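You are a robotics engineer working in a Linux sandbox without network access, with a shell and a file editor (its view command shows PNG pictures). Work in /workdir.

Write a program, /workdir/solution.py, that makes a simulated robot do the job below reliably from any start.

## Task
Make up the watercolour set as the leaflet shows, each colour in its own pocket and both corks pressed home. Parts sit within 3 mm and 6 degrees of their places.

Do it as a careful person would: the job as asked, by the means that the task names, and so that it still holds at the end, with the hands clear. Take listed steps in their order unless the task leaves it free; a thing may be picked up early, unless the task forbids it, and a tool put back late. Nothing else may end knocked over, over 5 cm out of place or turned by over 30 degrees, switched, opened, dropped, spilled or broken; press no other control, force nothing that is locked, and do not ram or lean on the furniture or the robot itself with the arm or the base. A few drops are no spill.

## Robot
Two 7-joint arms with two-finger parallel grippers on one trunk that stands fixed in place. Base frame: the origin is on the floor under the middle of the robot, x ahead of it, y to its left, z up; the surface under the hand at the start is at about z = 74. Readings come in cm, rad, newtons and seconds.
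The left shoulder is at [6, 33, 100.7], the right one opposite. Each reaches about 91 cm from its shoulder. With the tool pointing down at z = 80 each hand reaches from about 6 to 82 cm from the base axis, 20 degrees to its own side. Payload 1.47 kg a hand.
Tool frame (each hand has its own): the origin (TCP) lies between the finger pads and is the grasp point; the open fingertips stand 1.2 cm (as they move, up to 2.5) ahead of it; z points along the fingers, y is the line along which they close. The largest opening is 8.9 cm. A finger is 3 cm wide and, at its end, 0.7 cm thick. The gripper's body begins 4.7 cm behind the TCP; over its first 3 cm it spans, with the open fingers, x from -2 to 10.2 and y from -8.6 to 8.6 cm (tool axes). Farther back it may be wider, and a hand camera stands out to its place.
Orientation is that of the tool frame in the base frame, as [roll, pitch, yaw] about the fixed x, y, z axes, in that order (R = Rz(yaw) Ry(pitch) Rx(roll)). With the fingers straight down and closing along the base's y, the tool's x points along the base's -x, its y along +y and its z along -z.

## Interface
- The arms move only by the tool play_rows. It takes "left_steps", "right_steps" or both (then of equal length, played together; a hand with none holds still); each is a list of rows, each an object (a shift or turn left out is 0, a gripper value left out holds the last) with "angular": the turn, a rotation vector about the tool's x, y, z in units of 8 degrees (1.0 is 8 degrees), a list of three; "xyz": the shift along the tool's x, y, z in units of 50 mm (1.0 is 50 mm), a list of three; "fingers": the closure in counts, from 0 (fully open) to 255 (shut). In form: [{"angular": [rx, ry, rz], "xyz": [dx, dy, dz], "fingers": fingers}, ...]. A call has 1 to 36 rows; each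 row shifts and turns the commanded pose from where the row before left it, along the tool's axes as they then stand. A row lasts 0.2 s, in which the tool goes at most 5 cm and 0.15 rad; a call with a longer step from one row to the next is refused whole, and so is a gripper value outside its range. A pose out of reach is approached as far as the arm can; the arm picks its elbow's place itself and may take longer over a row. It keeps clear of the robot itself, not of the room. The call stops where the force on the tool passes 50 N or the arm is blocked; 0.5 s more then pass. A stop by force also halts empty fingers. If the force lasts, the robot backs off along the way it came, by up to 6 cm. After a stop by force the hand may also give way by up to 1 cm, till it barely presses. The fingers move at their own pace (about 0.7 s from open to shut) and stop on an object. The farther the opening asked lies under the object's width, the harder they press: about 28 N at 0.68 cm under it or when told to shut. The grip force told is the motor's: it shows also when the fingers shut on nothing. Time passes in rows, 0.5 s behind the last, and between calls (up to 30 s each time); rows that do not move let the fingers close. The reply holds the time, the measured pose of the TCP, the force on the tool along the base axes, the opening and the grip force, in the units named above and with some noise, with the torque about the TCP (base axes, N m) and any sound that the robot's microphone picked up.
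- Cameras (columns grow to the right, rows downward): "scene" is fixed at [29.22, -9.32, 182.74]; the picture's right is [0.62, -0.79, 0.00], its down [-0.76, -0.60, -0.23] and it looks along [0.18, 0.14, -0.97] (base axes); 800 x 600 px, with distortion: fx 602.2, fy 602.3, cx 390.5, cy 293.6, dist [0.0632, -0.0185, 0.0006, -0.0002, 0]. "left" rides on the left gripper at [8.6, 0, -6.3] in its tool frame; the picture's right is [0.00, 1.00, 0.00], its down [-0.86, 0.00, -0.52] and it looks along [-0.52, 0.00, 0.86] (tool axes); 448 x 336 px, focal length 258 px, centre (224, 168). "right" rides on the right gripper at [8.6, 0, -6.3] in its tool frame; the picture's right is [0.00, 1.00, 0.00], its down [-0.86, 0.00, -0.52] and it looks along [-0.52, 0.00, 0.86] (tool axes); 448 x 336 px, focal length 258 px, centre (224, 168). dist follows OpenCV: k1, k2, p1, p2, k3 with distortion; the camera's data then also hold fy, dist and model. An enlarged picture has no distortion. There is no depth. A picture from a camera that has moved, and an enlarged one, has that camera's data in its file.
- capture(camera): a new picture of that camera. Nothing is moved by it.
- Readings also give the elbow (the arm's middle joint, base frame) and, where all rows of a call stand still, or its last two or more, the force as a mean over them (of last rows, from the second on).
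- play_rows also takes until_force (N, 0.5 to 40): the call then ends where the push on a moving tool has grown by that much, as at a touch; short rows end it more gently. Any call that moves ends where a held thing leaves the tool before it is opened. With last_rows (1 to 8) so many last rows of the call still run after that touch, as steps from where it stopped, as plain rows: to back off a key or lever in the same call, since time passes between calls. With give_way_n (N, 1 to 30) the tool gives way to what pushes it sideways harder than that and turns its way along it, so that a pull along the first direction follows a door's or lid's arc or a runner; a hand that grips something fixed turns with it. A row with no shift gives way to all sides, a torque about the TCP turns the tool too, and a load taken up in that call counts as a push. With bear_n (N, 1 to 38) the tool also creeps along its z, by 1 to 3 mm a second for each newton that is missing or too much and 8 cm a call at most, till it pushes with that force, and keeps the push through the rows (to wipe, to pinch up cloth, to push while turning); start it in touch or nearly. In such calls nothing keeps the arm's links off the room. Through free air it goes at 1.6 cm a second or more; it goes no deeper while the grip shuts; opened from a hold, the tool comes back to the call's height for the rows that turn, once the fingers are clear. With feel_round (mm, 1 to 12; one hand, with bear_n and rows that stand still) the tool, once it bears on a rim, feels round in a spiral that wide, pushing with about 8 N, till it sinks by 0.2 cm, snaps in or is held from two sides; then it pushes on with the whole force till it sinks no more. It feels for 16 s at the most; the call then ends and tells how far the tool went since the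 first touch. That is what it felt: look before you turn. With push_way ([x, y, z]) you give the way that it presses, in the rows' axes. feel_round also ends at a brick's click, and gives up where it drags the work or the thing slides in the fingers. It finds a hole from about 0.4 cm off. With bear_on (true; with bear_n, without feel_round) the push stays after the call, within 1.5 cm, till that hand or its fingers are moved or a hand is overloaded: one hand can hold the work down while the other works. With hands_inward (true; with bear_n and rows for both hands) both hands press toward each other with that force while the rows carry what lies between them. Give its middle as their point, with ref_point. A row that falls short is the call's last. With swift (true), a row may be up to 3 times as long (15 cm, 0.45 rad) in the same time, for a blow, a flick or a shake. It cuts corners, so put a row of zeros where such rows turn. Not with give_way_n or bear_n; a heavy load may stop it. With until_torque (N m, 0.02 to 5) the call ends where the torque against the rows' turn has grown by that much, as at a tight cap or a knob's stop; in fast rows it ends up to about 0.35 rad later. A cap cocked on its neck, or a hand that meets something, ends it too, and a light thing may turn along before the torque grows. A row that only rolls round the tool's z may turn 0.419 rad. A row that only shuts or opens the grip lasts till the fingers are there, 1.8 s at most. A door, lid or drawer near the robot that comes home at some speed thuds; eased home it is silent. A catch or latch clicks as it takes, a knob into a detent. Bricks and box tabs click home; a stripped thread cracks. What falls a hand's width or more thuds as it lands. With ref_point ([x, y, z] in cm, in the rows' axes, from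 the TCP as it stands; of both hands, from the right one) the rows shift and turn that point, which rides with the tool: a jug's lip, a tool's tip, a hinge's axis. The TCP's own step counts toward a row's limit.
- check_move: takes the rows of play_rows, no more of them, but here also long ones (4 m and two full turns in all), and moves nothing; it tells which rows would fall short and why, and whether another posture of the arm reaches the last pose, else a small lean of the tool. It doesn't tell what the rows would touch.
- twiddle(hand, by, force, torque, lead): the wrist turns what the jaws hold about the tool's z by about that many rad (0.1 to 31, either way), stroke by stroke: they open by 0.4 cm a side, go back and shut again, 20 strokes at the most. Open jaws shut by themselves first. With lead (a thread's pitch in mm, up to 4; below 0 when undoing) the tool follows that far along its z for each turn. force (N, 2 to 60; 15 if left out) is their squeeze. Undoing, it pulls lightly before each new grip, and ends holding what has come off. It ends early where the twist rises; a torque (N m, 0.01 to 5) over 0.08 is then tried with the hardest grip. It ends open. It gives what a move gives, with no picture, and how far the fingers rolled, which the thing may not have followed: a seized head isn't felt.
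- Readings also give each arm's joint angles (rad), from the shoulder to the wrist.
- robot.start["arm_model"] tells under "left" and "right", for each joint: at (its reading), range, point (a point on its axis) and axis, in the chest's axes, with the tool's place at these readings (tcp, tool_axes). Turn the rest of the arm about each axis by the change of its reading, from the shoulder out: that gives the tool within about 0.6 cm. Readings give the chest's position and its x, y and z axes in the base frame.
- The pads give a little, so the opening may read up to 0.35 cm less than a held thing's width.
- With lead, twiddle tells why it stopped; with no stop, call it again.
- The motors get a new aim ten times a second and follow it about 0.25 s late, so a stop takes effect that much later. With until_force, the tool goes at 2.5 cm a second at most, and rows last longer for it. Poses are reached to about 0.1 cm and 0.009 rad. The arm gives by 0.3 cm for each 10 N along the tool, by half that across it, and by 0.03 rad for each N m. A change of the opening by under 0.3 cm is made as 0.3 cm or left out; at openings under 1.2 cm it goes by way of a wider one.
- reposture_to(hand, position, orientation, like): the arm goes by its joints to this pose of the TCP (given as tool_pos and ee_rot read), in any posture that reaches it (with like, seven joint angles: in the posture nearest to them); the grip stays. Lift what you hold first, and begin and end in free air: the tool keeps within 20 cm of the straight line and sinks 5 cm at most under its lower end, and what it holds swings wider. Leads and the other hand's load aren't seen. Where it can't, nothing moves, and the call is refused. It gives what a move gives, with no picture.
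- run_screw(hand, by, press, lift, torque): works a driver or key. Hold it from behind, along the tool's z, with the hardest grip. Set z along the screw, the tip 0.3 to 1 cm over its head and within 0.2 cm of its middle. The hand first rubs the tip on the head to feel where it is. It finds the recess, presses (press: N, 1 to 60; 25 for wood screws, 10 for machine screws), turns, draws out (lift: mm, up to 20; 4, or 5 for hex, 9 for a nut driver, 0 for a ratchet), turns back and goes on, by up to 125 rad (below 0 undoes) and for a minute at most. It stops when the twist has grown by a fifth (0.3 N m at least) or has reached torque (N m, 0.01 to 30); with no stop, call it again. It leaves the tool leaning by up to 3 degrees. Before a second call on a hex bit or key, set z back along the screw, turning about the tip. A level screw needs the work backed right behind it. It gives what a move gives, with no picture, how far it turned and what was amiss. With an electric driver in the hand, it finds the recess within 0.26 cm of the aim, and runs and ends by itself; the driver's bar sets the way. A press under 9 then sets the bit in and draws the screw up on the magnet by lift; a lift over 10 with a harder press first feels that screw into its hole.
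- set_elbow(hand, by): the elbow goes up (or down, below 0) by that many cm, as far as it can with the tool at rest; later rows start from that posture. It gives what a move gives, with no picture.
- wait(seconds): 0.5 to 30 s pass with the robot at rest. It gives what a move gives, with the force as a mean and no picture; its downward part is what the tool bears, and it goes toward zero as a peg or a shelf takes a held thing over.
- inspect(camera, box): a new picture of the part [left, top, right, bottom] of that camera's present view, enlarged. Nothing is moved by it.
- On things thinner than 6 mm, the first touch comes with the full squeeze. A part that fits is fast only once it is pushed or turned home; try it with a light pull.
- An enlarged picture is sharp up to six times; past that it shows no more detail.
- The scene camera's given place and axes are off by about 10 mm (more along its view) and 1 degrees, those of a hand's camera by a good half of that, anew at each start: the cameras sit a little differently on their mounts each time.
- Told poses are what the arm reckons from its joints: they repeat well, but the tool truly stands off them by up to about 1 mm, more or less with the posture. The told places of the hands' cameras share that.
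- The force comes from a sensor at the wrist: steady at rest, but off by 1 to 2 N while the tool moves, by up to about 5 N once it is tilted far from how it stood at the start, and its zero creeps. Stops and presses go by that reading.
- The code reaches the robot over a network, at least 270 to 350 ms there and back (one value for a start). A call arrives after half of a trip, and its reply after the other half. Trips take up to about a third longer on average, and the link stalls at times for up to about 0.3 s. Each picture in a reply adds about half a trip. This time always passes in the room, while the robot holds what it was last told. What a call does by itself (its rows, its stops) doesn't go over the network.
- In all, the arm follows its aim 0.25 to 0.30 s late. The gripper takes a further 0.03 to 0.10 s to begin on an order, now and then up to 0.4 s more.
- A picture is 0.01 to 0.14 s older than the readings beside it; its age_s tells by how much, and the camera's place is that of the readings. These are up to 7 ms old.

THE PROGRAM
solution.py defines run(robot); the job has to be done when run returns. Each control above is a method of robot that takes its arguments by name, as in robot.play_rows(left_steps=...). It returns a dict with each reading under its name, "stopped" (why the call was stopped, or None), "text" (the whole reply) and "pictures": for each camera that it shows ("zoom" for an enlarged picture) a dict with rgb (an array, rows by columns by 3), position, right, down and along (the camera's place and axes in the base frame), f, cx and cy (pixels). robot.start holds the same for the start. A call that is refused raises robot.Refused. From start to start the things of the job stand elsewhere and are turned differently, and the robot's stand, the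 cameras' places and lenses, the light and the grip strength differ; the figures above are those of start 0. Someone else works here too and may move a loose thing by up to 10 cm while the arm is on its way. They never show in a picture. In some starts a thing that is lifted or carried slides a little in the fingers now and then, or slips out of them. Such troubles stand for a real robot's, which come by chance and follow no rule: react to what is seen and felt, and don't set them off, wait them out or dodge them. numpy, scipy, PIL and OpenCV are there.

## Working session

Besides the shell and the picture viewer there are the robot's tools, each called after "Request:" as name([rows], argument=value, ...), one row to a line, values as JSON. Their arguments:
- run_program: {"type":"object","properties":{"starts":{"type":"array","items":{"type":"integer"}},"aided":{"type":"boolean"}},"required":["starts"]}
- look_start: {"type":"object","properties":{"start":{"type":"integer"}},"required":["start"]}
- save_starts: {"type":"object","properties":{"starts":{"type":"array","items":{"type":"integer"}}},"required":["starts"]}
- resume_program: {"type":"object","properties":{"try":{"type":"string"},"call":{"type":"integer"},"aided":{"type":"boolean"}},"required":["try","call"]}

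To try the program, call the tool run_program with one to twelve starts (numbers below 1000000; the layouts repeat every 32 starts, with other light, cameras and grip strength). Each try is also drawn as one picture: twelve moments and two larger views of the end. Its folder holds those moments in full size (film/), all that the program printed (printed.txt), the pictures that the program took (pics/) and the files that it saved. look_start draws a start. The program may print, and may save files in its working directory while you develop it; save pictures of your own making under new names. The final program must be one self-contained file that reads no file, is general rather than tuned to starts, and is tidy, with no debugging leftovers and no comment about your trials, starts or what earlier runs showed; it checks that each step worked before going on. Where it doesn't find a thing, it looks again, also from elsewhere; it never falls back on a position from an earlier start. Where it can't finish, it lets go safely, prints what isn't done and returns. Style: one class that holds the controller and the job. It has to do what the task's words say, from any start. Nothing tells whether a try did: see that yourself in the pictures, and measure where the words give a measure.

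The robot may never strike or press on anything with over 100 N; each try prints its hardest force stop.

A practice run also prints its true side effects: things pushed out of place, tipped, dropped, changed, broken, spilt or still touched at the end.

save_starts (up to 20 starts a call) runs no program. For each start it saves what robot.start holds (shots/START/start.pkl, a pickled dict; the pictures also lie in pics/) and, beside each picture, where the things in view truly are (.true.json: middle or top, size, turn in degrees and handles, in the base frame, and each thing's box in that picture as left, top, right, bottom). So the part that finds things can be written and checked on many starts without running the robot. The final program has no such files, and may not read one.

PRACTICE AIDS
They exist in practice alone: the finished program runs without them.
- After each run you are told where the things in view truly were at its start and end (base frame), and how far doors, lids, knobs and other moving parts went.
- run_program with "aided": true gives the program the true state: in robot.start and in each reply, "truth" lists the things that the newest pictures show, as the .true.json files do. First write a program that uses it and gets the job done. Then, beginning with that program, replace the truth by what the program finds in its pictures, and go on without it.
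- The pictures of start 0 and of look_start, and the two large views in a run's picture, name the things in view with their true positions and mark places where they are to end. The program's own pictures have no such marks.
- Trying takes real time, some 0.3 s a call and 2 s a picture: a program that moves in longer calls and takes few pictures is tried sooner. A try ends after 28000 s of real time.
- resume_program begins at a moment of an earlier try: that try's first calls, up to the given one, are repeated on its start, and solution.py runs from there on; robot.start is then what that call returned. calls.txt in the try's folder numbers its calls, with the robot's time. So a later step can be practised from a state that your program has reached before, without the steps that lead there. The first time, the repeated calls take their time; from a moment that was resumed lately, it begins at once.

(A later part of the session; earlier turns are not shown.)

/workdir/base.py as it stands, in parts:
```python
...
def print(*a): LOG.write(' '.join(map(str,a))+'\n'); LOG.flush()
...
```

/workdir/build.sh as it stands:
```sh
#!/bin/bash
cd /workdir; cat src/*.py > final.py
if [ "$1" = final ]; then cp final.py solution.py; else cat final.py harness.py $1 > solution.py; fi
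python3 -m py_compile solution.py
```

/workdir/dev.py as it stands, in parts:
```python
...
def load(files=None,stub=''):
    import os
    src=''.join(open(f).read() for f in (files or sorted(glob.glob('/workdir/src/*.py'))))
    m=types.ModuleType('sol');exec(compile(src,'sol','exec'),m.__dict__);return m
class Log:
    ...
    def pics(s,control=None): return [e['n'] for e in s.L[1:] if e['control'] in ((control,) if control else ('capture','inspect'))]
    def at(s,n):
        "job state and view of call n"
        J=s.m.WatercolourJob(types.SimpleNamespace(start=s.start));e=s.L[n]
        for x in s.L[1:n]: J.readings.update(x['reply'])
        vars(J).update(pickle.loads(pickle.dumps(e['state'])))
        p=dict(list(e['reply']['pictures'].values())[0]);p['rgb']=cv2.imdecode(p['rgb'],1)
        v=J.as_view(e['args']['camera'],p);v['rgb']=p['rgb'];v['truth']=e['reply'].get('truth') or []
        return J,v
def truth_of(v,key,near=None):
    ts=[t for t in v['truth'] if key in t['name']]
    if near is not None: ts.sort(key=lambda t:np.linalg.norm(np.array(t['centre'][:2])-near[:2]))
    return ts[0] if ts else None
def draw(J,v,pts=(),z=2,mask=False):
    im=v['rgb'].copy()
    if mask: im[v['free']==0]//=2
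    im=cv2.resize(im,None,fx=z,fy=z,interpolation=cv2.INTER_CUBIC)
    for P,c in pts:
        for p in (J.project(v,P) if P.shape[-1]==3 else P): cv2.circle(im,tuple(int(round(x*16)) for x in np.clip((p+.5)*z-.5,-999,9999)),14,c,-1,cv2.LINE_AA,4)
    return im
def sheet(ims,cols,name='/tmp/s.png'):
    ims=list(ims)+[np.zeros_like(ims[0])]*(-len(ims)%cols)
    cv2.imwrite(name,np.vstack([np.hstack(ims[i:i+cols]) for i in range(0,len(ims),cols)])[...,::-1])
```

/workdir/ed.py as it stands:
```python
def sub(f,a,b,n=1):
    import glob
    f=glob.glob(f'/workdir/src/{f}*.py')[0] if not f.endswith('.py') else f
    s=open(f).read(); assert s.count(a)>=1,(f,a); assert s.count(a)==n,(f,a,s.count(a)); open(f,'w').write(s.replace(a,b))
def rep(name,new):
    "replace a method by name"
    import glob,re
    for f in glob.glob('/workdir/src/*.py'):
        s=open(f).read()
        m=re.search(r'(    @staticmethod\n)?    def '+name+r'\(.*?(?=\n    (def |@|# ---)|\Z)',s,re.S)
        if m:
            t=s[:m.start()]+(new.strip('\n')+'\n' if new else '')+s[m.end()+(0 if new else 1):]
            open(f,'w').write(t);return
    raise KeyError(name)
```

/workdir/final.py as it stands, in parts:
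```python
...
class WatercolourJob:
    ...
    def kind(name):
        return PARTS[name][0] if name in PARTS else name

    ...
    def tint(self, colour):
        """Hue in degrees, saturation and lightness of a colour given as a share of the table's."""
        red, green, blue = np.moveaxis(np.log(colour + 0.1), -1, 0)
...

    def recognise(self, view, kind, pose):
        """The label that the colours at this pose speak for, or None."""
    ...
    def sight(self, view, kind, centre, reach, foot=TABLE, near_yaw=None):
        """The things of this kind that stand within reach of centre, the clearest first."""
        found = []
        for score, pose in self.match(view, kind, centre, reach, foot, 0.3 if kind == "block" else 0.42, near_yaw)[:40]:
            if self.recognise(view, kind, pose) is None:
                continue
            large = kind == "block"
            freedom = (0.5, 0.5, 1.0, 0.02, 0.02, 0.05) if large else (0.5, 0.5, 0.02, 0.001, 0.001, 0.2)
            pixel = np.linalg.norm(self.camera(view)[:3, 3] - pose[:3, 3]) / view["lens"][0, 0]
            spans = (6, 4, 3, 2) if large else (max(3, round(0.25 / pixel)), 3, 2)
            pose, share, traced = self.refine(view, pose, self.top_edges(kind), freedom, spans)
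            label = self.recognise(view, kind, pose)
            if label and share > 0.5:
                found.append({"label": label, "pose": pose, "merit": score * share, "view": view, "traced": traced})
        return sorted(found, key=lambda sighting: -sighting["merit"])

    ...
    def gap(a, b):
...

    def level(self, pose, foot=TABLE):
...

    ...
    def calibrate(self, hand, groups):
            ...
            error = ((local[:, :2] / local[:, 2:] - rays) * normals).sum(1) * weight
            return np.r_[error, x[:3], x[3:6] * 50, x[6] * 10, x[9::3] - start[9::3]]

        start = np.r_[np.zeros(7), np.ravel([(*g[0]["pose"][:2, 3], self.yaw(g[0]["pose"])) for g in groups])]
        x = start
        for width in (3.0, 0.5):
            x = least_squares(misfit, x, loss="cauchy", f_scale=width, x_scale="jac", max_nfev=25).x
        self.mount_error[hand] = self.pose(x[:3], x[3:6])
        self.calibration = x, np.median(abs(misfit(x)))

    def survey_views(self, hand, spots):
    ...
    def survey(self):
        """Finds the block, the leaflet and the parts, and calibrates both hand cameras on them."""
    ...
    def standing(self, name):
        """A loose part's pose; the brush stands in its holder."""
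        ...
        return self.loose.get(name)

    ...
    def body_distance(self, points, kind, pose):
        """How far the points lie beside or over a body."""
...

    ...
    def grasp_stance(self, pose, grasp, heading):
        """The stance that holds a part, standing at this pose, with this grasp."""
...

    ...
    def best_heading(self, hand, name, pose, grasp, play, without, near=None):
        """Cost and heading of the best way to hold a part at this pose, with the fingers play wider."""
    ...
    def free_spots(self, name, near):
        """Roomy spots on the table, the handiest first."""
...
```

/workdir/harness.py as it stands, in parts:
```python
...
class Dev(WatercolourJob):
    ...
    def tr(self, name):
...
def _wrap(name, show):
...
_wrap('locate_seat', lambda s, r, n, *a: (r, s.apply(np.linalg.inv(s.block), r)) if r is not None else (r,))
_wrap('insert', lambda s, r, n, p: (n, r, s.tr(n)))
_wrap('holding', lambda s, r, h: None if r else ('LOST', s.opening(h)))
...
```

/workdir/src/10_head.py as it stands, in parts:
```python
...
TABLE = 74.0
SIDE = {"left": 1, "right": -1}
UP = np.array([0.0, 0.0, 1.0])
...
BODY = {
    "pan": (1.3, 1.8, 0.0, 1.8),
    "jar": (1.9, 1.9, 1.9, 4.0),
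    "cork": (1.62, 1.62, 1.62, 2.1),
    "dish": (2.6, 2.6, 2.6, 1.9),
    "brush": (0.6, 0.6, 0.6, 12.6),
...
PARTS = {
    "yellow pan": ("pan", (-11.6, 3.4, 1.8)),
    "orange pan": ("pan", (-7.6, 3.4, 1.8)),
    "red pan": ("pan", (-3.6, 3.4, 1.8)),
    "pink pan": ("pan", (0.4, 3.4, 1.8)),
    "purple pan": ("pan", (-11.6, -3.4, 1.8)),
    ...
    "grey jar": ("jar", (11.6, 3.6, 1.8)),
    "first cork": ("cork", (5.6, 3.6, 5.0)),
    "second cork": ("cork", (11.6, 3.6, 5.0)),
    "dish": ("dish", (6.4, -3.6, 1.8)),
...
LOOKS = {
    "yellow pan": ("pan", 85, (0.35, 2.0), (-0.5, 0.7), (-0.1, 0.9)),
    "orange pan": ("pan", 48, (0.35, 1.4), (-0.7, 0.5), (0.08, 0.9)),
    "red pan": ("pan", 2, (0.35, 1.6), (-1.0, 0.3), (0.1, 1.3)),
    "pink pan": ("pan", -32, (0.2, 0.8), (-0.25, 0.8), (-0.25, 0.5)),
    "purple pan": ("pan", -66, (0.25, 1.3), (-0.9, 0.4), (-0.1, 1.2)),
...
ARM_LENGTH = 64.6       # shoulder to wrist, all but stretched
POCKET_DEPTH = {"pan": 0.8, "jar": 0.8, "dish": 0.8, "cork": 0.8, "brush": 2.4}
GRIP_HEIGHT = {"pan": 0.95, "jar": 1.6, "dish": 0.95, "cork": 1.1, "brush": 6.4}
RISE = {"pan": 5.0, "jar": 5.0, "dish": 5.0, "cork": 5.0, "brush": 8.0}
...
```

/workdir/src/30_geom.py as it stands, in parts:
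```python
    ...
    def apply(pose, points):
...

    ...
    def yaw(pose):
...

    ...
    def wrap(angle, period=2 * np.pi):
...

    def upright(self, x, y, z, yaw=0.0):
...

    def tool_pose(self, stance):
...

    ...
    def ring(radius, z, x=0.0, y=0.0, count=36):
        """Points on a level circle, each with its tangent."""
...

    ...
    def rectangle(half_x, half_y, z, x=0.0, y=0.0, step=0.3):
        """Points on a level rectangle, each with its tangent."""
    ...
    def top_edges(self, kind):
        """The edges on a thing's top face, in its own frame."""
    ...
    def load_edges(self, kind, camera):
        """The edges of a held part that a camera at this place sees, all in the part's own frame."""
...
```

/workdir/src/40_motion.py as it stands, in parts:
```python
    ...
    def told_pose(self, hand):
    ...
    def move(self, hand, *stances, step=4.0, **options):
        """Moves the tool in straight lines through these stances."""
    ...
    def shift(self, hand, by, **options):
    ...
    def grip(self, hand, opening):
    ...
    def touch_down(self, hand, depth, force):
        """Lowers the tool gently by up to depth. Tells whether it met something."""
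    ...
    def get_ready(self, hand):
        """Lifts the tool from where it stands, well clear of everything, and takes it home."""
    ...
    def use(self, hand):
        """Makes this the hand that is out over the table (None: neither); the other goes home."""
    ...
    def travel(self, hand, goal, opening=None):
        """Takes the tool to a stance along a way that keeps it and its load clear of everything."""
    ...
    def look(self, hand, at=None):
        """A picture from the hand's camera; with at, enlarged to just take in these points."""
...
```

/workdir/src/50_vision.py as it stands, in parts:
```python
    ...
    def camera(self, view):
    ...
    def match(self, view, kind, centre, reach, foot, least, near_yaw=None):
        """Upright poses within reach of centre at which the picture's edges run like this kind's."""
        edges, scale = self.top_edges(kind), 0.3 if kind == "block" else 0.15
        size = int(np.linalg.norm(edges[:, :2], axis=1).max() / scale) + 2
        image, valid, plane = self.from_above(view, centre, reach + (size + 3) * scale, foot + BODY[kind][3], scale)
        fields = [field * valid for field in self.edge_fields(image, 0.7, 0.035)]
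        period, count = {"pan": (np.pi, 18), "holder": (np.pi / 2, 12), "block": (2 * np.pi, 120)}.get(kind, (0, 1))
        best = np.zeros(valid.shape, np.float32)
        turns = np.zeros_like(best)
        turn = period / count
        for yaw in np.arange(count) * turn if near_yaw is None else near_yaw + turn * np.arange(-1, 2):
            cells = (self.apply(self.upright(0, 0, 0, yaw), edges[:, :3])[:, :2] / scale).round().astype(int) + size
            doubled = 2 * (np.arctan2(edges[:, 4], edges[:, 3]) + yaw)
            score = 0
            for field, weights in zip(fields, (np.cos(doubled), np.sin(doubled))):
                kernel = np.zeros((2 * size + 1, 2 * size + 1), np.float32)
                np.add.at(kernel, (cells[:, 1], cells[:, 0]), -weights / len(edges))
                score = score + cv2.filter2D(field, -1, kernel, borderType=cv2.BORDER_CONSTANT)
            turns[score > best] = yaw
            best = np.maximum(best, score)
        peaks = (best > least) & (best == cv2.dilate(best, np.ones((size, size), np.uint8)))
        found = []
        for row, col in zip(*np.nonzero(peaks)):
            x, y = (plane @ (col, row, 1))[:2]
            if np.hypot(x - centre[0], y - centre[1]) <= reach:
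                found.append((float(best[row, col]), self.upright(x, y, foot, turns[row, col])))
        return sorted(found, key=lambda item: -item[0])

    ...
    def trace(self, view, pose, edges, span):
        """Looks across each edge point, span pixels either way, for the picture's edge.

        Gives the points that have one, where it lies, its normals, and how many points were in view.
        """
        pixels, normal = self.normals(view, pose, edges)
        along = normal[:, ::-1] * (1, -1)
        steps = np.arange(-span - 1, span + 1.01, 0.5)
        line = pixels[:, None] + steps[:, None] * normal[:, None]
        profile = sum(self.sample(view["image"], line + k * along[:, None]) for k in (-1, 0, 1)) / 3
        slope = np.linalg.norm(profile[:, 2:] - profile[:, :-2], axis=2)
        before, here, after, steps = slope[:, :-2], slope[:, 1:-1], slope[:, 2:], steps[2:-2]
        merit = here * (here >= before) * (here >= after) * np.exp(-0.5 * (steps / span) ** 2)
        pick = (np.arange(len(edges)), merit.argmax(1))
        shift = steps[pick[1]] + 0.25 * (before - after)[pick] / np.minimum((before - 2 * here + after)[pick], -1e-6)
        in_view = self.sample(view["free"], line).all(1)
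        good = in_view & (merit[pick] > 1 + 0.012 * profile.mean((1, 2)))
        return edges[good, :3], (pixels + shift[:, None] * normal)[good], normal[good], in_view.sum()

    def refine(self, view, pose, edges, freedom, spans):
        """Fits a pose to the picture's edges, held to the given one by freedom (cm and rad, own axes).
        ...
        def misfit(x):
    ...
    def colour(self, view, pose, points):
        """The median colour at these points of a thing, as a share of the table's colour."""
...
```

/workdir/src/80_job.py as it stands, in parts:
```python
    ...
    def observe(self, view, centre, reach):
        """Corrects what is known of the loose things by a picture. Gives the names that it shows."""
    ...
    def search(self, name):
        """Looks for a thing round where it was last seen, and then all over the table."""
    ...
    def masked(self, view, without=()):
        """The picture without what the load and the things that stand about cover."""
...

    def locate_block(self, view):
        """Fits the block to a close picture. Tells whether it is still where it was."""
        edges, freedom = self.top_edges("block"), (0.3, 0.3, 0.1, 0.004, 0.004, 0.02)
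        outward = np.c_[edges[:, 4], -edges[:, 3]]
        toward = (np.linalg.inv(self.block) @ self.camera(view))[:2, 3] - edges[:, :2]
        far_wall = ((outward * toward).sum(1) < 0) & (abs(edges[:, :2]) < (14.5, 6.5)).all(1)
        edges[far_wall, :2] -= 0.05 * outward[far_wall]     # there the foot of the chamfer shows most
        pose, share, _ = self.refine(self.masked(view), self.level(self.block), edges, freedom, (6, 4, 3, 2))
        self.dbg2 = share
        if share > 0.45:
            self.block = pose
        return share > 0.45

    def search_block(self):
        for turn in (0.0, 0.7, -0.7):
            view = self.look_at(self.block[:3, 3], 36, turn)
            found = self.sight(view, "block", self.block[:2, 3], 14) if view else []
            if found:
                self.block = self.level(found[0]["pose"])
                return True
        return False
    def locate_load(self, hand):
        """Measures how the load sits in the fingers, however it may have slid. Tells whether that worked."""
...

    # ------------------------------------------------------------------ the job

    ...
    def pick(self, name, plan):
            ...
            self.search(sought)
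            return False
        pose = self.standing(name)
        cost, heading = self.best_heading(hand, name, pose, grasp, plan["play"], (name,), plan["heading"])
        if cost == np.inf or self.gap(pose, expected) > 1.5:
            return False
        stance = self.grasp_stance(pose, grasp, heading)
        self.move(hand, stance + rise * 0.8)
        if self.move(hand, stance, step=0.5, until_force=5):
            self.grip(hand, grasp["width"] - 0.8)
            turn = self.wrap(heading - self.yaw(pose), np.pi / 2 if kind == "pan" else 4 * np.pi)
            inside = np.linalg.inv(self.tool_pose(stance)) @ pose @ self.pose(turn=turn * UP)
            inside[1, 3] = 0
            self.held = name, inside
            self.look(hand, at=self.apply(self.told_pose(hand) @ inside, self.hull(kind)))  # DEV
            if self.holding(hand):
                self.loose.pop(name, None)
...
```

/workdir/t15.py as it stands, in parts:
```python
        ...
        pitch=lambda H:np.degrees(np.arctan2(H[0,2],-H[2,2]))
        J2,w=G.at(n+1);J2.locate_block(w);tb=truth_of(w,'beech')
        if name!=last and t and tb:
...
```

View /tmp/s.png

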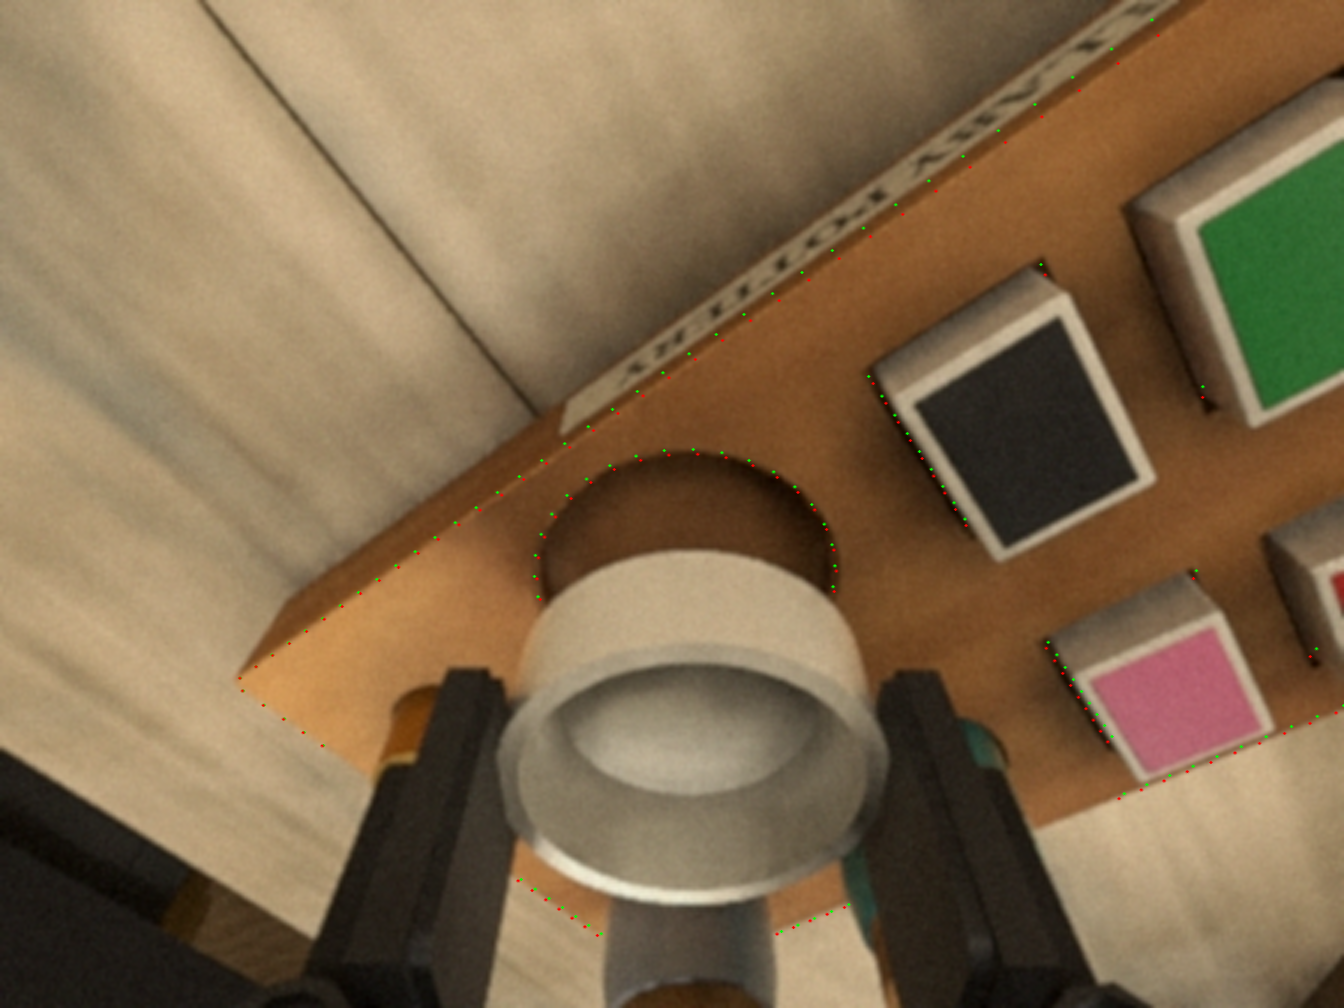

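```bash
cd /workdir && cat > e1.py <<'E'
from ed import *
rep('locate_block','''
    def locate_block(self, view):
        """Fits the block to a close picture. Tells whether it is still where it was."""
        edges, freedom = self.top_edges("block"), (0.3, 0.3, 0.1, 0.004, 0.004, 0.01)
        wanted = (edges[:, 1] > -6.9) | (abs(edges[:, 0]) > 9.5)     # not over the maker's label
        for name in self.placed:
            wanted &= self.body_distance(edges[:, :3], self.kind(name), self.pose(PARTS[name][1])) > 0.2
        edges = edges[wanted]
        outward = np.c_[edges[:, 4], -edges[:, 3]]
        toward = (np.linalg.inv(self.block) @ self.camera(view))[:2, 3] - edges[:, :2]
        far_wall = ((outward * toward).sum(1) < 0) & (abs(edges[:, :2]) < (14.5, 6.5)).all(1)
        edges[far_wall, :2] -= 0.05 * outward[far_wall]     # there the foot of the chamfer shows most
        view = self.masked(view)
        fits = [self.refine(view, self.level(self.block), edges, freedom, spans) for spans in ((3, 2), (7, 4, 3, 2))]
        pose, share, _ = max(fits, key=lambda fit: fit[1])
        self.dbg2 = share
        if share > 0.55:
            self.block = pose
        return share > 0.55
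''')
E
python3 e1.py; python3 t15.py 009_start0 010_start1 010_start2 010_start3 010_start17
```

```text
010_start1 273 dish [-0.15  0.02  0.04  0.53  0.    1.8   0.96  0.96] 0
010_start1 291 brush [-0.09  0.13  0.14 -0.32 -0.    1.51  0.92  1.  ] 0
010_start17 53 yellow pan [ 0.02  0.06  0.05 -2.82 -0.06  1.81  0.94  0.96] 3
pan 40 mean [-0.02 -0.01  0.04 -0.07 -0.11  1.92  0.96  0.96] sd [0.05 0.04 0.04 0.48 0.19 0.06 0.04 0.03] min [1.77 0.83 0.84]
jar 10 mean [-0.04  0.02  0.08  0.17 -0.    1.8   0.96  0.93] sd [0.04 0.04 0.02 0.16 0.   0.06 0.03 0.07] min [1.7  0.9  0.75]
cork 10 mean [-0.02  0.02  0.03 -0.01 -0.    1.7   0.9   0.98] sd [0.05 0.04 0.03 0.01 0.   0.11 0.04 0.02] min [1.53 0.83 0.96]
dish 5 mean [-0.04  0.03  0.04  0.12  0.    1.74  0.92  0.93] sd [0.06 0.03 0.02 0.23 0.   0.06 0.03 0.03] min [1.65 0.88 0.88]
brush 5 mean [-0.08  0.03  0.06 -0.13 -0.    1.52  0.89  0.97] sd [0.03 0.05 0.06 0.12 0.   0.12 0.04 0.06] min [1.33 0.82 0.86]
```

```bash
cd /workdir && cat > t20.py <<'E'
from dev import *
m=load();ims=[]
G=Log('010_start1',m)
for n in (91,95):
    J,v=G.at(n);P=J.loose['pink pan'];t=truth_of(v,'pink');print(t['centre'],t['yaw'],P[:3,3])
    for sc,pose in J.match(v,'pan',P[:2,3],9,74,.3):
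        zones=[J.ring(.6,1.8),J.rectangle(1.21,1.71,1.8)]
        print(sc,pose[:3,3],J.recognise(v,'pan',pose),[np.array(J.tint(J.colour(v,pose,z))) for z in zones])
    print([(s['label'],s['merit']) for s in J.sight(v,'pan',P[:2,3],9)])
    ims.append(draw(J,v,[(J.apply(P,J.top_edges('pan')[:,:3]),(0,255,0))],1.5))
sheet(ims,2)
E
python3 t20.py; grep -n "search " runs/*/out.txt | cut -c1-100
```

```text
[48.0, 38.8, 74.9] 112.0 [48.1  38.68 74.  ]
0.8978160619735718 [48.1  38.68 74.  ] pink pan [array([-31.44,   0.61,   0.  ], dtype=float32), array([-26.41,   0.16,   0.08], dtype=float32)]
0.43908417224884033 [55.3  35.98 74.  ] None [array([55.36,  0.11,  0.1 ], dtype=float32), array([55.52,  0.11,  0.09], dtype=float32)]
0.39153367280960083 [55.3  41.98 74.  ] None [array([56.23,  0.09,  0.02], dtype=float32), array([54.35,  0.08,  0.06], dtype=float32)]
0.38190555572509766 [55.3  40.48 74.  ] None [array([57.1 ,  0.1 ,  0.02], dtype=float32), array([58.36,  0.09,  0.06], dtype=float32)]
0.3768455982208252 [40.   37.18 74.  ] None [array([58.61,  0.16, -0.02], dtype=float32), array([57.23,  0.16, -0.  ], dtype=float32)]
0.3591569662094116 [47.05 41.08 74.  ] None [array([55.63,  0.14, -0.12], dtype=float32), array([29.73,  0.15, -0.04], dtype=float32)]
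0.3529615104198456 [52.9  40.63 74.  ] None [array([48.67,  0.09, -0.19], dtype=float32), array([45.71,  0.12, -0.22], dtype=float32)]
0.34200069308280945 [42.55 36.28 74.  ] None [array([53.79,  0.11,  0.2 ], dtype=float32), array([58.72,  0.13,  0.11], dtype=float32)]
0.32119491696357727 [47.2  44.38 74.  ] None [array([57.94,  0.12,  0.08], dtype=float32), array([60.11,  0.15,  0.  ], dtype=float32)]
0.3206004500389099 [50.8  39.43 74.  ] None [array([48.09,  0.08, -0.31], dtype=float32), array([44.3 ,  0.09, -0.12], dtype=float32)]
0.3178962171077728 [44.65 36.73 74.  ] None [array([58.62,  0.13,  0.08], dtype=float32), array([61.58,  0.14,  0.08], dtype=float32)]
0.3024914562702179 [51.55 36.88 74.  ] None [array([55.34,  0.11,  0.12], dtype=float32), array([63.12,  0.09, -0.01], dtype=float32)]
[]
[48.0, 38.8, 74.9] 112.0 [48.13 38.8  74.  ]
0.893798828125 [47.98 38.65 74.  ] pink pan [array([-31.46,   0.61,   0.02], dtype=float32), array([-42.29,   0.07,   0.27], dtype=float32)]
0.4315028190612793 [55.33 35.95 74.  ] None [array([55.58,  0.11,  0.1 ], dtype=float32), array([55.53,  0.11,  0.1 ], dtype=float32)]
0.37889331579208374 [55.33 41.95 74.  ] None [array([56.58,  0.1 ,  0.03], dtype=float32), array([55.36,  0.08,  0.07], dtype=float32)]
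0.3771451413631439 [55.33 40.3  74.  ] None [array([56.02,  0.1 ,  0.05], dtype=float32), array([57.03,  0.09,  0.08], dtype=float32)]
0.37212786078453064 [39.88 37.45 74.  ] None [array([57.3 ,  0.16,  0.01], dtype=float32), array([58.81,  0.15,  0.02], dtype=float32)]
0.3529331386089325 [52.78 40.45 74.  ] None [array([50.64,  0.1 , -0.17], dtype=float32), array([49.04,  0.1 , -0.22], dtype=float32)]
0.3518033027648926 [47.08 41.05 74.  ] None [array([55.7 ,  0.14, -0.11], dtype=float32), array([27.47,  0.15, -0.04], dtype=float32)]
0.3470802903175354 [42.58 36.4  74.  ] None [array([53.08,  0.11,  0.22], dtype=float32), array([58.87,  0.14,  0.13], dtype=float32)]
0.3307144045829773 [50.83 39.4  74.  ] None [array([46.87,  0.08, -0.29], dtype=float32), array([51.19,  0.1 , -0.09], dtype=float32)]
0.3170561194419861 [51.58 36.85 74.  ] None [array([55.68,  0.11,  0.14], dtype=float32), array([59.39,  0.09,  0.01], dtype=float32)]
0.31586453318595886 [52.78 37.6  74.  ] None [array([61.98,  0.08,  0.07], dtype=float32), array([59.38,  0.07, -0.  ], dtype=float32)]
0.31276530027389526 [47.23 44.5  74.  ] None [array([56.94,  0.11,  0.09], dtype=float32), array([60.73,  0.14,  0.03], dtype=float32)]
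0.3119750916957855 [44.68 36.7  74.  ] None [array([58.46,  0.13,  0.11], dtype=float32), array([60.6 ,  0.14,  0.1 ], dtype=float32)]
[('pink pan', np.float64(0.5520522173713236))]
runs/010_start1/out.txt:52:[93 191s]   search pink pan True
runs/010_start2/out.txt:60:[102 196s]   search pink pan True
runs/010_start2/out.txt:65:[106 204s]   search pink pan True
```

```bash
cd /workdir && cat > t21.py <<'E'
from dev import *
import collections,sys
src=''.join(open(f).read() for f in sorted(glob.glob('/workdir/src/*.py')))
def mk(s):
    m=types.ModuleType('sol');exec(compile(s,'sol','exec'),m.__dict__);return m
old="slope = np.linalg.norm(profile[:, 2:] - profile[:, :-2], axis=2)"
V={'base':src,
 'chroma.5':src.replace(old,"d = profile[:, 2:] - profile[:, :-2]; slope = np.linalg.norm(2*d - 1.0*d.mean(2,keepdims=True), axis=2)"),
 'chroma.7':src.replace(old,"d = profile[:, 2:] - profile[:, :-2]; slope = np.linalg.norm(3*d - 2*d.mean(2,keepdims=True), axis=2)"),
 'span':src.replace("(max(3, round(0.25 / pixel)), 3, 2)","(max(3, round(0.25 / pixel)), 3, 2, 2, 2)"),
 'span2':src.replace("(max(3, round(0.25 / pixel)), 3, 2)","(3, 2, 2, 2)"),
}
for key,s in V.items():
    m=mk(s);acc=collections.defaultdict(list)
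    for run in ('009_start0','010_start1','010_start2','010_start3','010_start17'):
        G=Log(run,m)
        for n in G.pics('capture'):
            st=G.L[n]['state']
            if n<45 or st['held'] or len(G.L)<n+4 or 'until_force' not in G.L[n+2].get('args',{}): continue
            J,v=G.at(n);name=min(J.loose,key=lambda k:np.linalg.norm(J.loose[k][:2,3]-v['tool'][:2,3]));k=J.kind(name)
            S=J.sight(v,k,J.loose[name][:2,3],2)
            acc[name if 'pan' in name else k].append(S[0]['merit'] if S else 0)
    print(key,{k[:6]:(round(float(min(a)),2),round(float(np.mean(a)),2)) for k,a in acc.items()})
E
python3 t21.py
```

```text
base {'yellow': (0.47, 0.69), 'orange': (0.89, 0.91), 'red pa': (0.86, 0.91), 'pink p': (0.5, 0.62), 'purple': (0.9, 0.92), 'blue p': (0.93, 0.94), 'green ': (0.72, 0.89), 'black ': (0.89, 0.93), 'jar': (0.45, 0.59), 'cork': (0.7, 0.75), 'dish': (0.77, 0.8), 'holder': (0.46, 0.51)}
chroma.5 {'yellow': (0.87, 0.89), 'orange': (0.89, 0.91), 'red pa': (0.86, 0.91), 'pink p': (0.55, 0.67), 'purple': (0.9, 0.92), 'blue p': (0.93, 0.94), 'green ': (0.91, 0.93), 'black ': (0.89, 0.93), 'jar': (0.44, 0.6), 'cork': (0.73, 0.77), 'dish': (0.77, 0.8), 'holder': (0.47, 0.52)}
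chroma.7 {'yellow': (0.87, 0.89), 'orange': (0.89, 0.91), 'red pa': (0.86, 0.91), 'pink p': (0.55, 0.78), 'purple': (0.9, 0.92), 'blue p': (0.93, 0.94), 'green ': (0.91, 0.93), 'black ': (0.89, 0.93), 'jar': (0.0, 0.55), 'cork': (0.73, 0.76), 'dish': (0.54, 0.77), 'holder': (0.48, 0.52)}
span {'yellow': (0.49, 0.73), 'orange': (0.89, 0.91), 'red pa': (0.86, 0.91), 'pink p': (0.55, 0.7), 'purple': (0.9, 0.92), 'blue p': (0.93, 0.94), 'green ': (0.72, 0.89), 'black ': (0.89, 0.93), 'jar': (0.46, 0.61), 'cork': (0.7, 0.75), 'dish': (0.76, 0.8), 'holder': (0.45, 0.51)}
span2 {'yellow': (0.49, 0.7), 'orange': (0.89, 0.91), 'red pa': (0.86, 0.91), 'pink p': (0.55, 0.67), 'purple': (0.9, 0.92), 'blue p': (0.93, 0.94), 'green ': (0.69, 0.89), 'black ': (0.89, 0.93), 'jar': (0.0, 0.55), 'cork': (0.71, 0.74), 'dish': (0.0, 0.65), 'holder': (0.45, 0.51)}
```

```bash
cd /workdir && python3 - <<'E'
s=open('t21.py').read()
a=s.index("V={");b=s.index("for key,s in")
s=s[:a]+'''
o2="pose, share, traced = self.refine(view, pose, self.top_edges(kind), freedom, spans)"
def ch(w): return src.replace(o2,f"""lab=self.recognise(view, kind, pose); im=view['image']
            vv=dict(view,image=2*im-{2*(1-w)}*im.mean(2,keepdims=True)) if kind=='pan' and LOOKS[lab][1] is not None else view
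            pose, share, traced = self.refine(vv, pose, self.top_edges(kind), freedom, spans)""")
V={'w.1':ch(.1).replace("self.ring(1.78, top), self.ring(1.3, top)","self.ring(1.75, top), self.ring(1.36, top)").replace("self.ring(2.62, top)","self.ring(2.6, top)").replace("self.ring(1.62, top)","self.ring(1.58, top)"),
'w.2':ch(.2).replace("self.ring(1.78, top), self.ring(1.3, top)","self.ring(1.8, top), self.ring(1.36, top)").replace("self.ring(1.62, top)","self.ring(1.55, top)").replace("self.rectangle(3.0, 3.0, top)","self.rectangle(2.95, 2.95, top)")}
'''+s[b:]
open('t21.py','w').write(s)
E
python3 t21.py
```

```text
w.1 {'yellow': (0.86, 0.88), 'orange': (0.89, 0.91), 'red pa': (0.86, 0.91), 'pink p': (0.86, 0.89), 'purple': (0.58, 0.86), 'blue p': (0.93, 0.94), 'green ': (0.91, 0.93), 'black ': (0.89, 0.93), 'jar': (0.5, 0.7), 'cork': (0.75, 0.77), 'dish': (0.71, 0.78), 'holder': (0.46, 0.51)}
w.2 {'yellow': (0.87, 0.89), 'orange': (0.89, 0.91), 'red pa': (0.86, 0.91), 'pink p': (0.86, 0.89), 'purple': (0.69, 0.88), 'blue p': (0.93, 0.94), 'green ': (0.91, 0.93), 'black ': (0.89, 0.93), 'jar': (0.0, 0.51), 'cork': (0.67, 0.74), 'dish': (0.77, 0.8), 'holder': (0.29, 0.45)}
```

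```bash
cd /workdir && cat > e2.py <<'E'
from ed import *
sub('30',"self.ring(1.78, top), self.ring(1.3, top)","self.ring(1.75, top), self.ring(1.36, top)")
sub('30',"self.ring(1.62, top)","self.ring(1.58, top)")
sub('10','(5.6, 3.6, 5.0)','(5.6, 3.6, 4.9)');sub('10','(11.6, 3.6, 5.0)','(11.6, 3.6, 4.9)')
sub('10','"cork": 0.8, "brush": 2.4','"cork": 0.9, "brush": 2.4')
sub('60','''            pose, share, traced = self.refine(view, pose, self.top_edges(kind), freedom, spans)
''','''            fits = [self.refine(v, pose, self.top_edges(kind), freedom, spans) for v in versions]
            pose, share, traced = max(fits, key=lambda fit: fit[1])
''')
sub('60','''        found = []
        for score, pose in self.match(view, kind, centre, reach, foot, 0.3 if''','''        found, versions = [], [view]
        if kind == "pan":       # pale paint differs from its white rim in colour more than in lightness
            versions.append(dict(view, image=2 * view["image"] - 1.6 * view["image"].mean(2, keepdims=True)))
        for score, pose in self.match(view, kind, centre, reach, foot, 0.3 if''')
sub('60','''        self.calibration = x, np.median(abs(misfit(x)))
''','')
E
python3 e2.py && cat > t22.py <<'E'
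from dev import *
import sys,collections
m=load();acc=collections.defaultdict(list);ims=[]
for run in sys.argv[1:]:
    G=Log(run,m);done=set()
    for n in G.pics('capture'):
        st=G.L[n]['state'];new=st['placed']-done;done=set(st['placed'])
        for name in new:
            J,v=G.at(n);kind=J.kind(name)
            if np.linalg.norm(J.seat(name)[:2,3]-v['tool'][:2,3])>7: continue
            J.locate_block(v);seat=J.seat(name)
            cam=(np.linalg.inv(seat)@J.camera(v))[:3,3]
            if kind=='brush':
                seat=seat@J.pose(turn=(0,0,np.arctan2(cam[1],cam[0])));cam=(np.linalg.inv(seat)@J.camera(v))[:3,3]
            E=J.load_edges(kind,cam);E=E[E[:,2]>m.POCKET_DEPTH[kind]]
            P,share,_=J.refine(v,seat,E,(.3,.3,.001,.001,.001,.05 if kind=='pan' else .001),(4,3,2))
            t=truth_of(v,'cork' if 'cork' in name else 'wash' if name=='brush' else 'mixing' if name=='dish' else name.split()[0],P[:3,3])
            acc[kind].append((round(J.gap(P,seat),2),round(share,2),t and t['tilt']))
            if kind in('brush','cork'): ims.append(draw(J,v,[(J.apply(P,E[:,:3]),(0,255,0))],1))
for k,a in acc.items(): print(k,' '.join(f'{x:.2f}/{y:.2f}/{z}' for x,y,z in a))
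sheet(ims[:12],4)
E
python3 t22.py 009_start0 010_start1 010_start2 010_start3 010_start17
```

```text
pan 0.04/0.91/0 0.09/0.96/0 0.12/0.86/0 0.06/0.93/0 0.10/0.96/0 0.09/0.89/0 0.09/1.00/0 0.09/0.83/0 0.08/0.83/0 0.10/1.00/0 0.06/0.85/0 0.04/0.98/0 0.06/0.97/0 0.05/0.86/0 0.04/1.00/0 0.11/0.85/0 0.02/0.98/0 0.03/1.00/0 0.06/1.00/0 0.05/0.84/0 0.08/0.89/0 0.03/0.97/0
jar 0.08/0.73/0 0.12/0.93/0 0.10/0.91/0 0.09/0.89/0 0.03/0.77/0 0.11/0.89/0 0.10/0.79/0
cork 0.13/0.83/0 0.11/0.48/0 0.01/0.83/0 0.07/0.88/0 0.02/0.96/0 0.04/0.94/0 0.08/0.94/0 0.09/0.79/0 0.05/0.90/0 0.06/0.77/0
dish 0.08/1.00/0 0.02/0.83/0
brush 0.15/0.70/0 0.08/0.85/0 0.02/0.83/0
```

```bash
cd /workdir && cat > e3.py <<'E'
from ed import *
s=open('src/80_job.py').read()
s=s[:s.index('    # ------------------------------------------------------------------ the job')]
s+='''    def sits_in_seat(self, name, view):
        """Whether a picture shows a part upright at the bottom of its seat."""
        kind = self.kind(name)
        self.locate_block(view)
        seat = self.seat(name)
        if kind == "brush":
            toward = (self.camera(view) - seat)[:3, 3]
            seat = self.upright(*seat[:3, 3], np.arctan2(toward[1], toward[0]))
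        edges = self.load_edges(kind, (np.linalg.inv(seat) @ self.camera(view))[:3, 3])
        freedom = (0.3, 0.3, 0.001, 0.001, 0.001, 0.05 if kind == "pan" else 0.001)
        pose, share, _ = self.refine(view, seat, edges[edges[:, 2] > POCKET_DEPTH[kind]], freedom, (4, 3, 2))
        self.note("seated?", self.gap(pose, seat), share)
        return share > 0.42 and self.gap(pose, seat) < 0.25

    # ------------------------------------------------------------------ the job

    def holding(self, hand):
        """Whether the load is still in the fingers; if not, it is taken to lie below them."""
        name, inside = self.held
        width = 2 * BODY[self.kind(name)][0 if abs(inside[1, 0]) > 0.7 else 1]
        if abs(self.opening(hand) - width + 0.05) < 0.35:
            return True
        self.held = None
        self.loose[name] = self.level(self.told_pose(hand) @ inside)
        return False

    def pick(self, name, plan):
        """Looks at a part from just above, takes it and lifts it. Tells whether it is in the hand."""
        hand, grasp, kind = plan["hand"], plan["grasp"], self.kind(name)
        rise, opening = np.r_[RISE[kind] * UP, 0, 0], grasp["width"] + plan["play"]
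        expected, sought = self.standing(name), "holder" if name == "brush" else name
        self.use(hand)
        if not self.travel(hand, self.grasp_stance(expected, grasp, plan["heading"]) + rise, opening):
            return False
        if sought not in self.observe(self.look(hand), expected[:2, 3], 9.0):
            self.search(sought)
            return False
        pose = self.standing(name)
        cost, heading = self.best_heading(hand, name, pose, grasp, plan["play"], (name,), plan["heading"])
        if cost == np.inf or self.gap(pose, expected) > 1.5:
            return False
        stance = self.grasp_stance(pose, grasp, heading)
        self.move(hand, stance + rise * 0.8)
        if self.move(hand, stance, step=0.5, until_force=5):
            self.grip(hand, grasp["width"] - 0.8)
            turn = self.wrap(heading - self.yaw(pose), np.pi / 2 if kind == "pan" else 4 * np.pi)
            inside = np.linalg.inv(self.tool_pose(stance)) @ pose @ self.pose(turn=turn * UP)
            inside[1, 3] = 0
            self.held = name, inside
            if self.holding(hand):
                self.loose.pop(name, None)
                self.move(hand, stance + rise * 0.6, step=1.5)
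                return self.holding(hand)
            self.grip(hand, opening)
        self.move(hand, stance + rise)
        return False

    def carry_stance(self, place, heading):
        """The stance at which the load stands upright with its foot at this place."""
        inside = self.held[1]
        tilt = np.arctan2(inside[0, 2], -inside[2, 2])
        return np.r_[place - self.apply(self.tool_pose((0, 0, 0, heading, tilt)), inside[:3, 3]), heading, tilt]

    def foot_height(self, hand):
        """How high the load's foot is over the table."""
        return (self.told_pose(hand) @ self.held[1])[2, 3] - TABLE

    def let_go(self, hand, play):
        """Opens the fingers by play and lifts them clear of what they held. Gives its pose."""
        name, inside = self.held
        pose, self.held = self.told_pose(hand) @ inside, None
        self.grip(hand, self.opening(hand) + 0.1 + play)
        self.shift(hand, RISE[self.kind(name)] * UP, step=1.5)
        return pose

    def set_down(self, name, plan):
        """Stands the load on the table at the plan's goal."""
        hand, place = plan["hand"], plan["goal"][:3, 3]
        self.travel(hand, self.carry_stance(place + 2.5 * UP, plan["put_heading"]))
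        if self.holding(hand):
            self.touch_down(hand, self.foot_height(hand) + 0.8, 4)
            self.loose[name] = self.level(self.let_go(hand, 0.8))

    def put_aside(self, name, plan):
        """Stands the load on the nearest free spot that the hand reaches."""
        hand = plan["hand"]
        for spot in self.free_spots(name, self.stance[hand]):
            goal = self.upright(*spot, self.outward(hand, spot) - (plan["grasp"]["turn"] or 0))
            cost, heading = self.best_heading(hand, name, goal, plan["grasp"], 0.8, (name,))
            if cost < np.inf:
                return self.set_down(name, dict(plan, goal=goal, put_heading=heading))

    def insert(self, name, plan):
        """Carries the load over its seat, lines it up by the camera and lowers it to the bottom."""
        hand, kind, heading = plan["hand"], self.kind(name), plan["put_heading"]
        depth = POCKET_DEPTH[kind]
        for ahead in (0.0, 0.0, 0.13, -0.13, 0.26, -0.26):
            self.travel(hand, self.carry_stance(self.seat(name)[:3, 3] + (depth + 2.5) * UP, heading))
            if not self.holding(hand):
                return
            if not self.locate_load(hand):
                break
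            view = self.look(hand)
            if not self.locate_block(view):
                break
            if kind == "pan":
                heading += self.wrap(self.yaw(self.block) - self.yaw(view["tool"] @ self.held[1]), np.pi)
            place = self.apply(self.upright(*self.seat(name)[:3, 3], heading), (ahead, 0, depth + 0.4))
            self.move(hand, self.carry_stance(place, heading), step=1.0)
            if not self.holding(hand):
                return
            self.touch_down(hand, depth + 1.5, 12)
            if not self.holding(hand):
                return
            short = self.foot_height(hand) - PARTS[name][1][2]
            self.note("lowered", name, ahead, short, self.readings[hand + "_contact_force"])
            if short < (0.55 if kind == "cork" else 0.35):
                self.let_go(hand, 2.0 if kind == "brush" else 0.6)
                self.placed.add(name)
                if kind == "cork":
                    self.press_home(name, hand)
                if not self.sits_in_seat(name, self.look(hand)):
                    self.note("NOT SEATED", name)
                return
        self.put_aside(name, plan)

    def press_home(self, name, hand):
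        """Presses a cork down with the shut fingers. Tells whether it went all the way."""
        seat, options = self.level(self.block) @ self.pose(PARTS[name][1]), []
        for tilt in np.radians(np.arange(0, 37, 6)):
            grasp = {"turn": None, "tilt": tilt, "height": BODY["cork"][3], "ahead": 1.3 * (tilt > 0), "width": 0.0}
            cost, heading = self.best_heading(hand, name, seat, grasp, 0.0, (name,), self.stance[hand][3])
            options.append((cost + 30 * tilt ** 2, tuple(self.grasp_stance(seat, grasp, heading))))
        stance, back = np.array(min(options)[1]), self.stance[hand]
        self.move(hand, stance + np.r_[3 * UP, 0, 0], opening=0.0, step=1.0)
        for _ in range(3):
            self.move(hand, stance + np.r_[0.7 * UP, 0, 0], step=1.0)
            self.touch_down(hand, 2.8, 35)
            short = self.told_pose(hand)[2, 3] - stance[2]
            self.note("pressed", name, short, stance[4], self.readings[hand + "_contact_force"])
            if short < 0.2:
                break
        self.shift(hand, 3 * UP, step=1.0)
        self.move(hand, back, opening=5.0, step=1.0)
        return short < 0.2

    def bring(self, name):
        """Takes one part to its seat, by as many moves and tries as that needs."""
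        for _ in range(6):
            if self.standing(name) is None and not self.search("holder" if name == "brush" else name):
                return
            plan = self.plan(name)
            if plan is None:
                return
            if self.pick(name, plan):
                (self.insert if plan["goal"] is None else self.set_down)(name, plan)
            if name in self.placed or self.held:
                return

    def note(self, *a):
        pass

    def run(self):
        for hand in SIDE:
            self.get_ready(hand)
        self.survey()
        for name in PARTS:
            self.bring(name)
        self.use(None)
'''
open('src/80_job.py','w').write(s)
sub('harness.py',"_wrap('insert', lambda s, r, n, p: (n, r, s.tr(n)))","_wrap('insert', lambda s, r, n, p: (n, n in s.placed, s.tr(n)))\n_wrap('set_down', lambda s, r, n, p: (n, s.loose.get(n), s.tr(n)))\n_wrap('put_aside', lambda s, r, n, p: (n,))")
E
python3 e3.py && ./build.sh && echo ok
```

```text
ok
```

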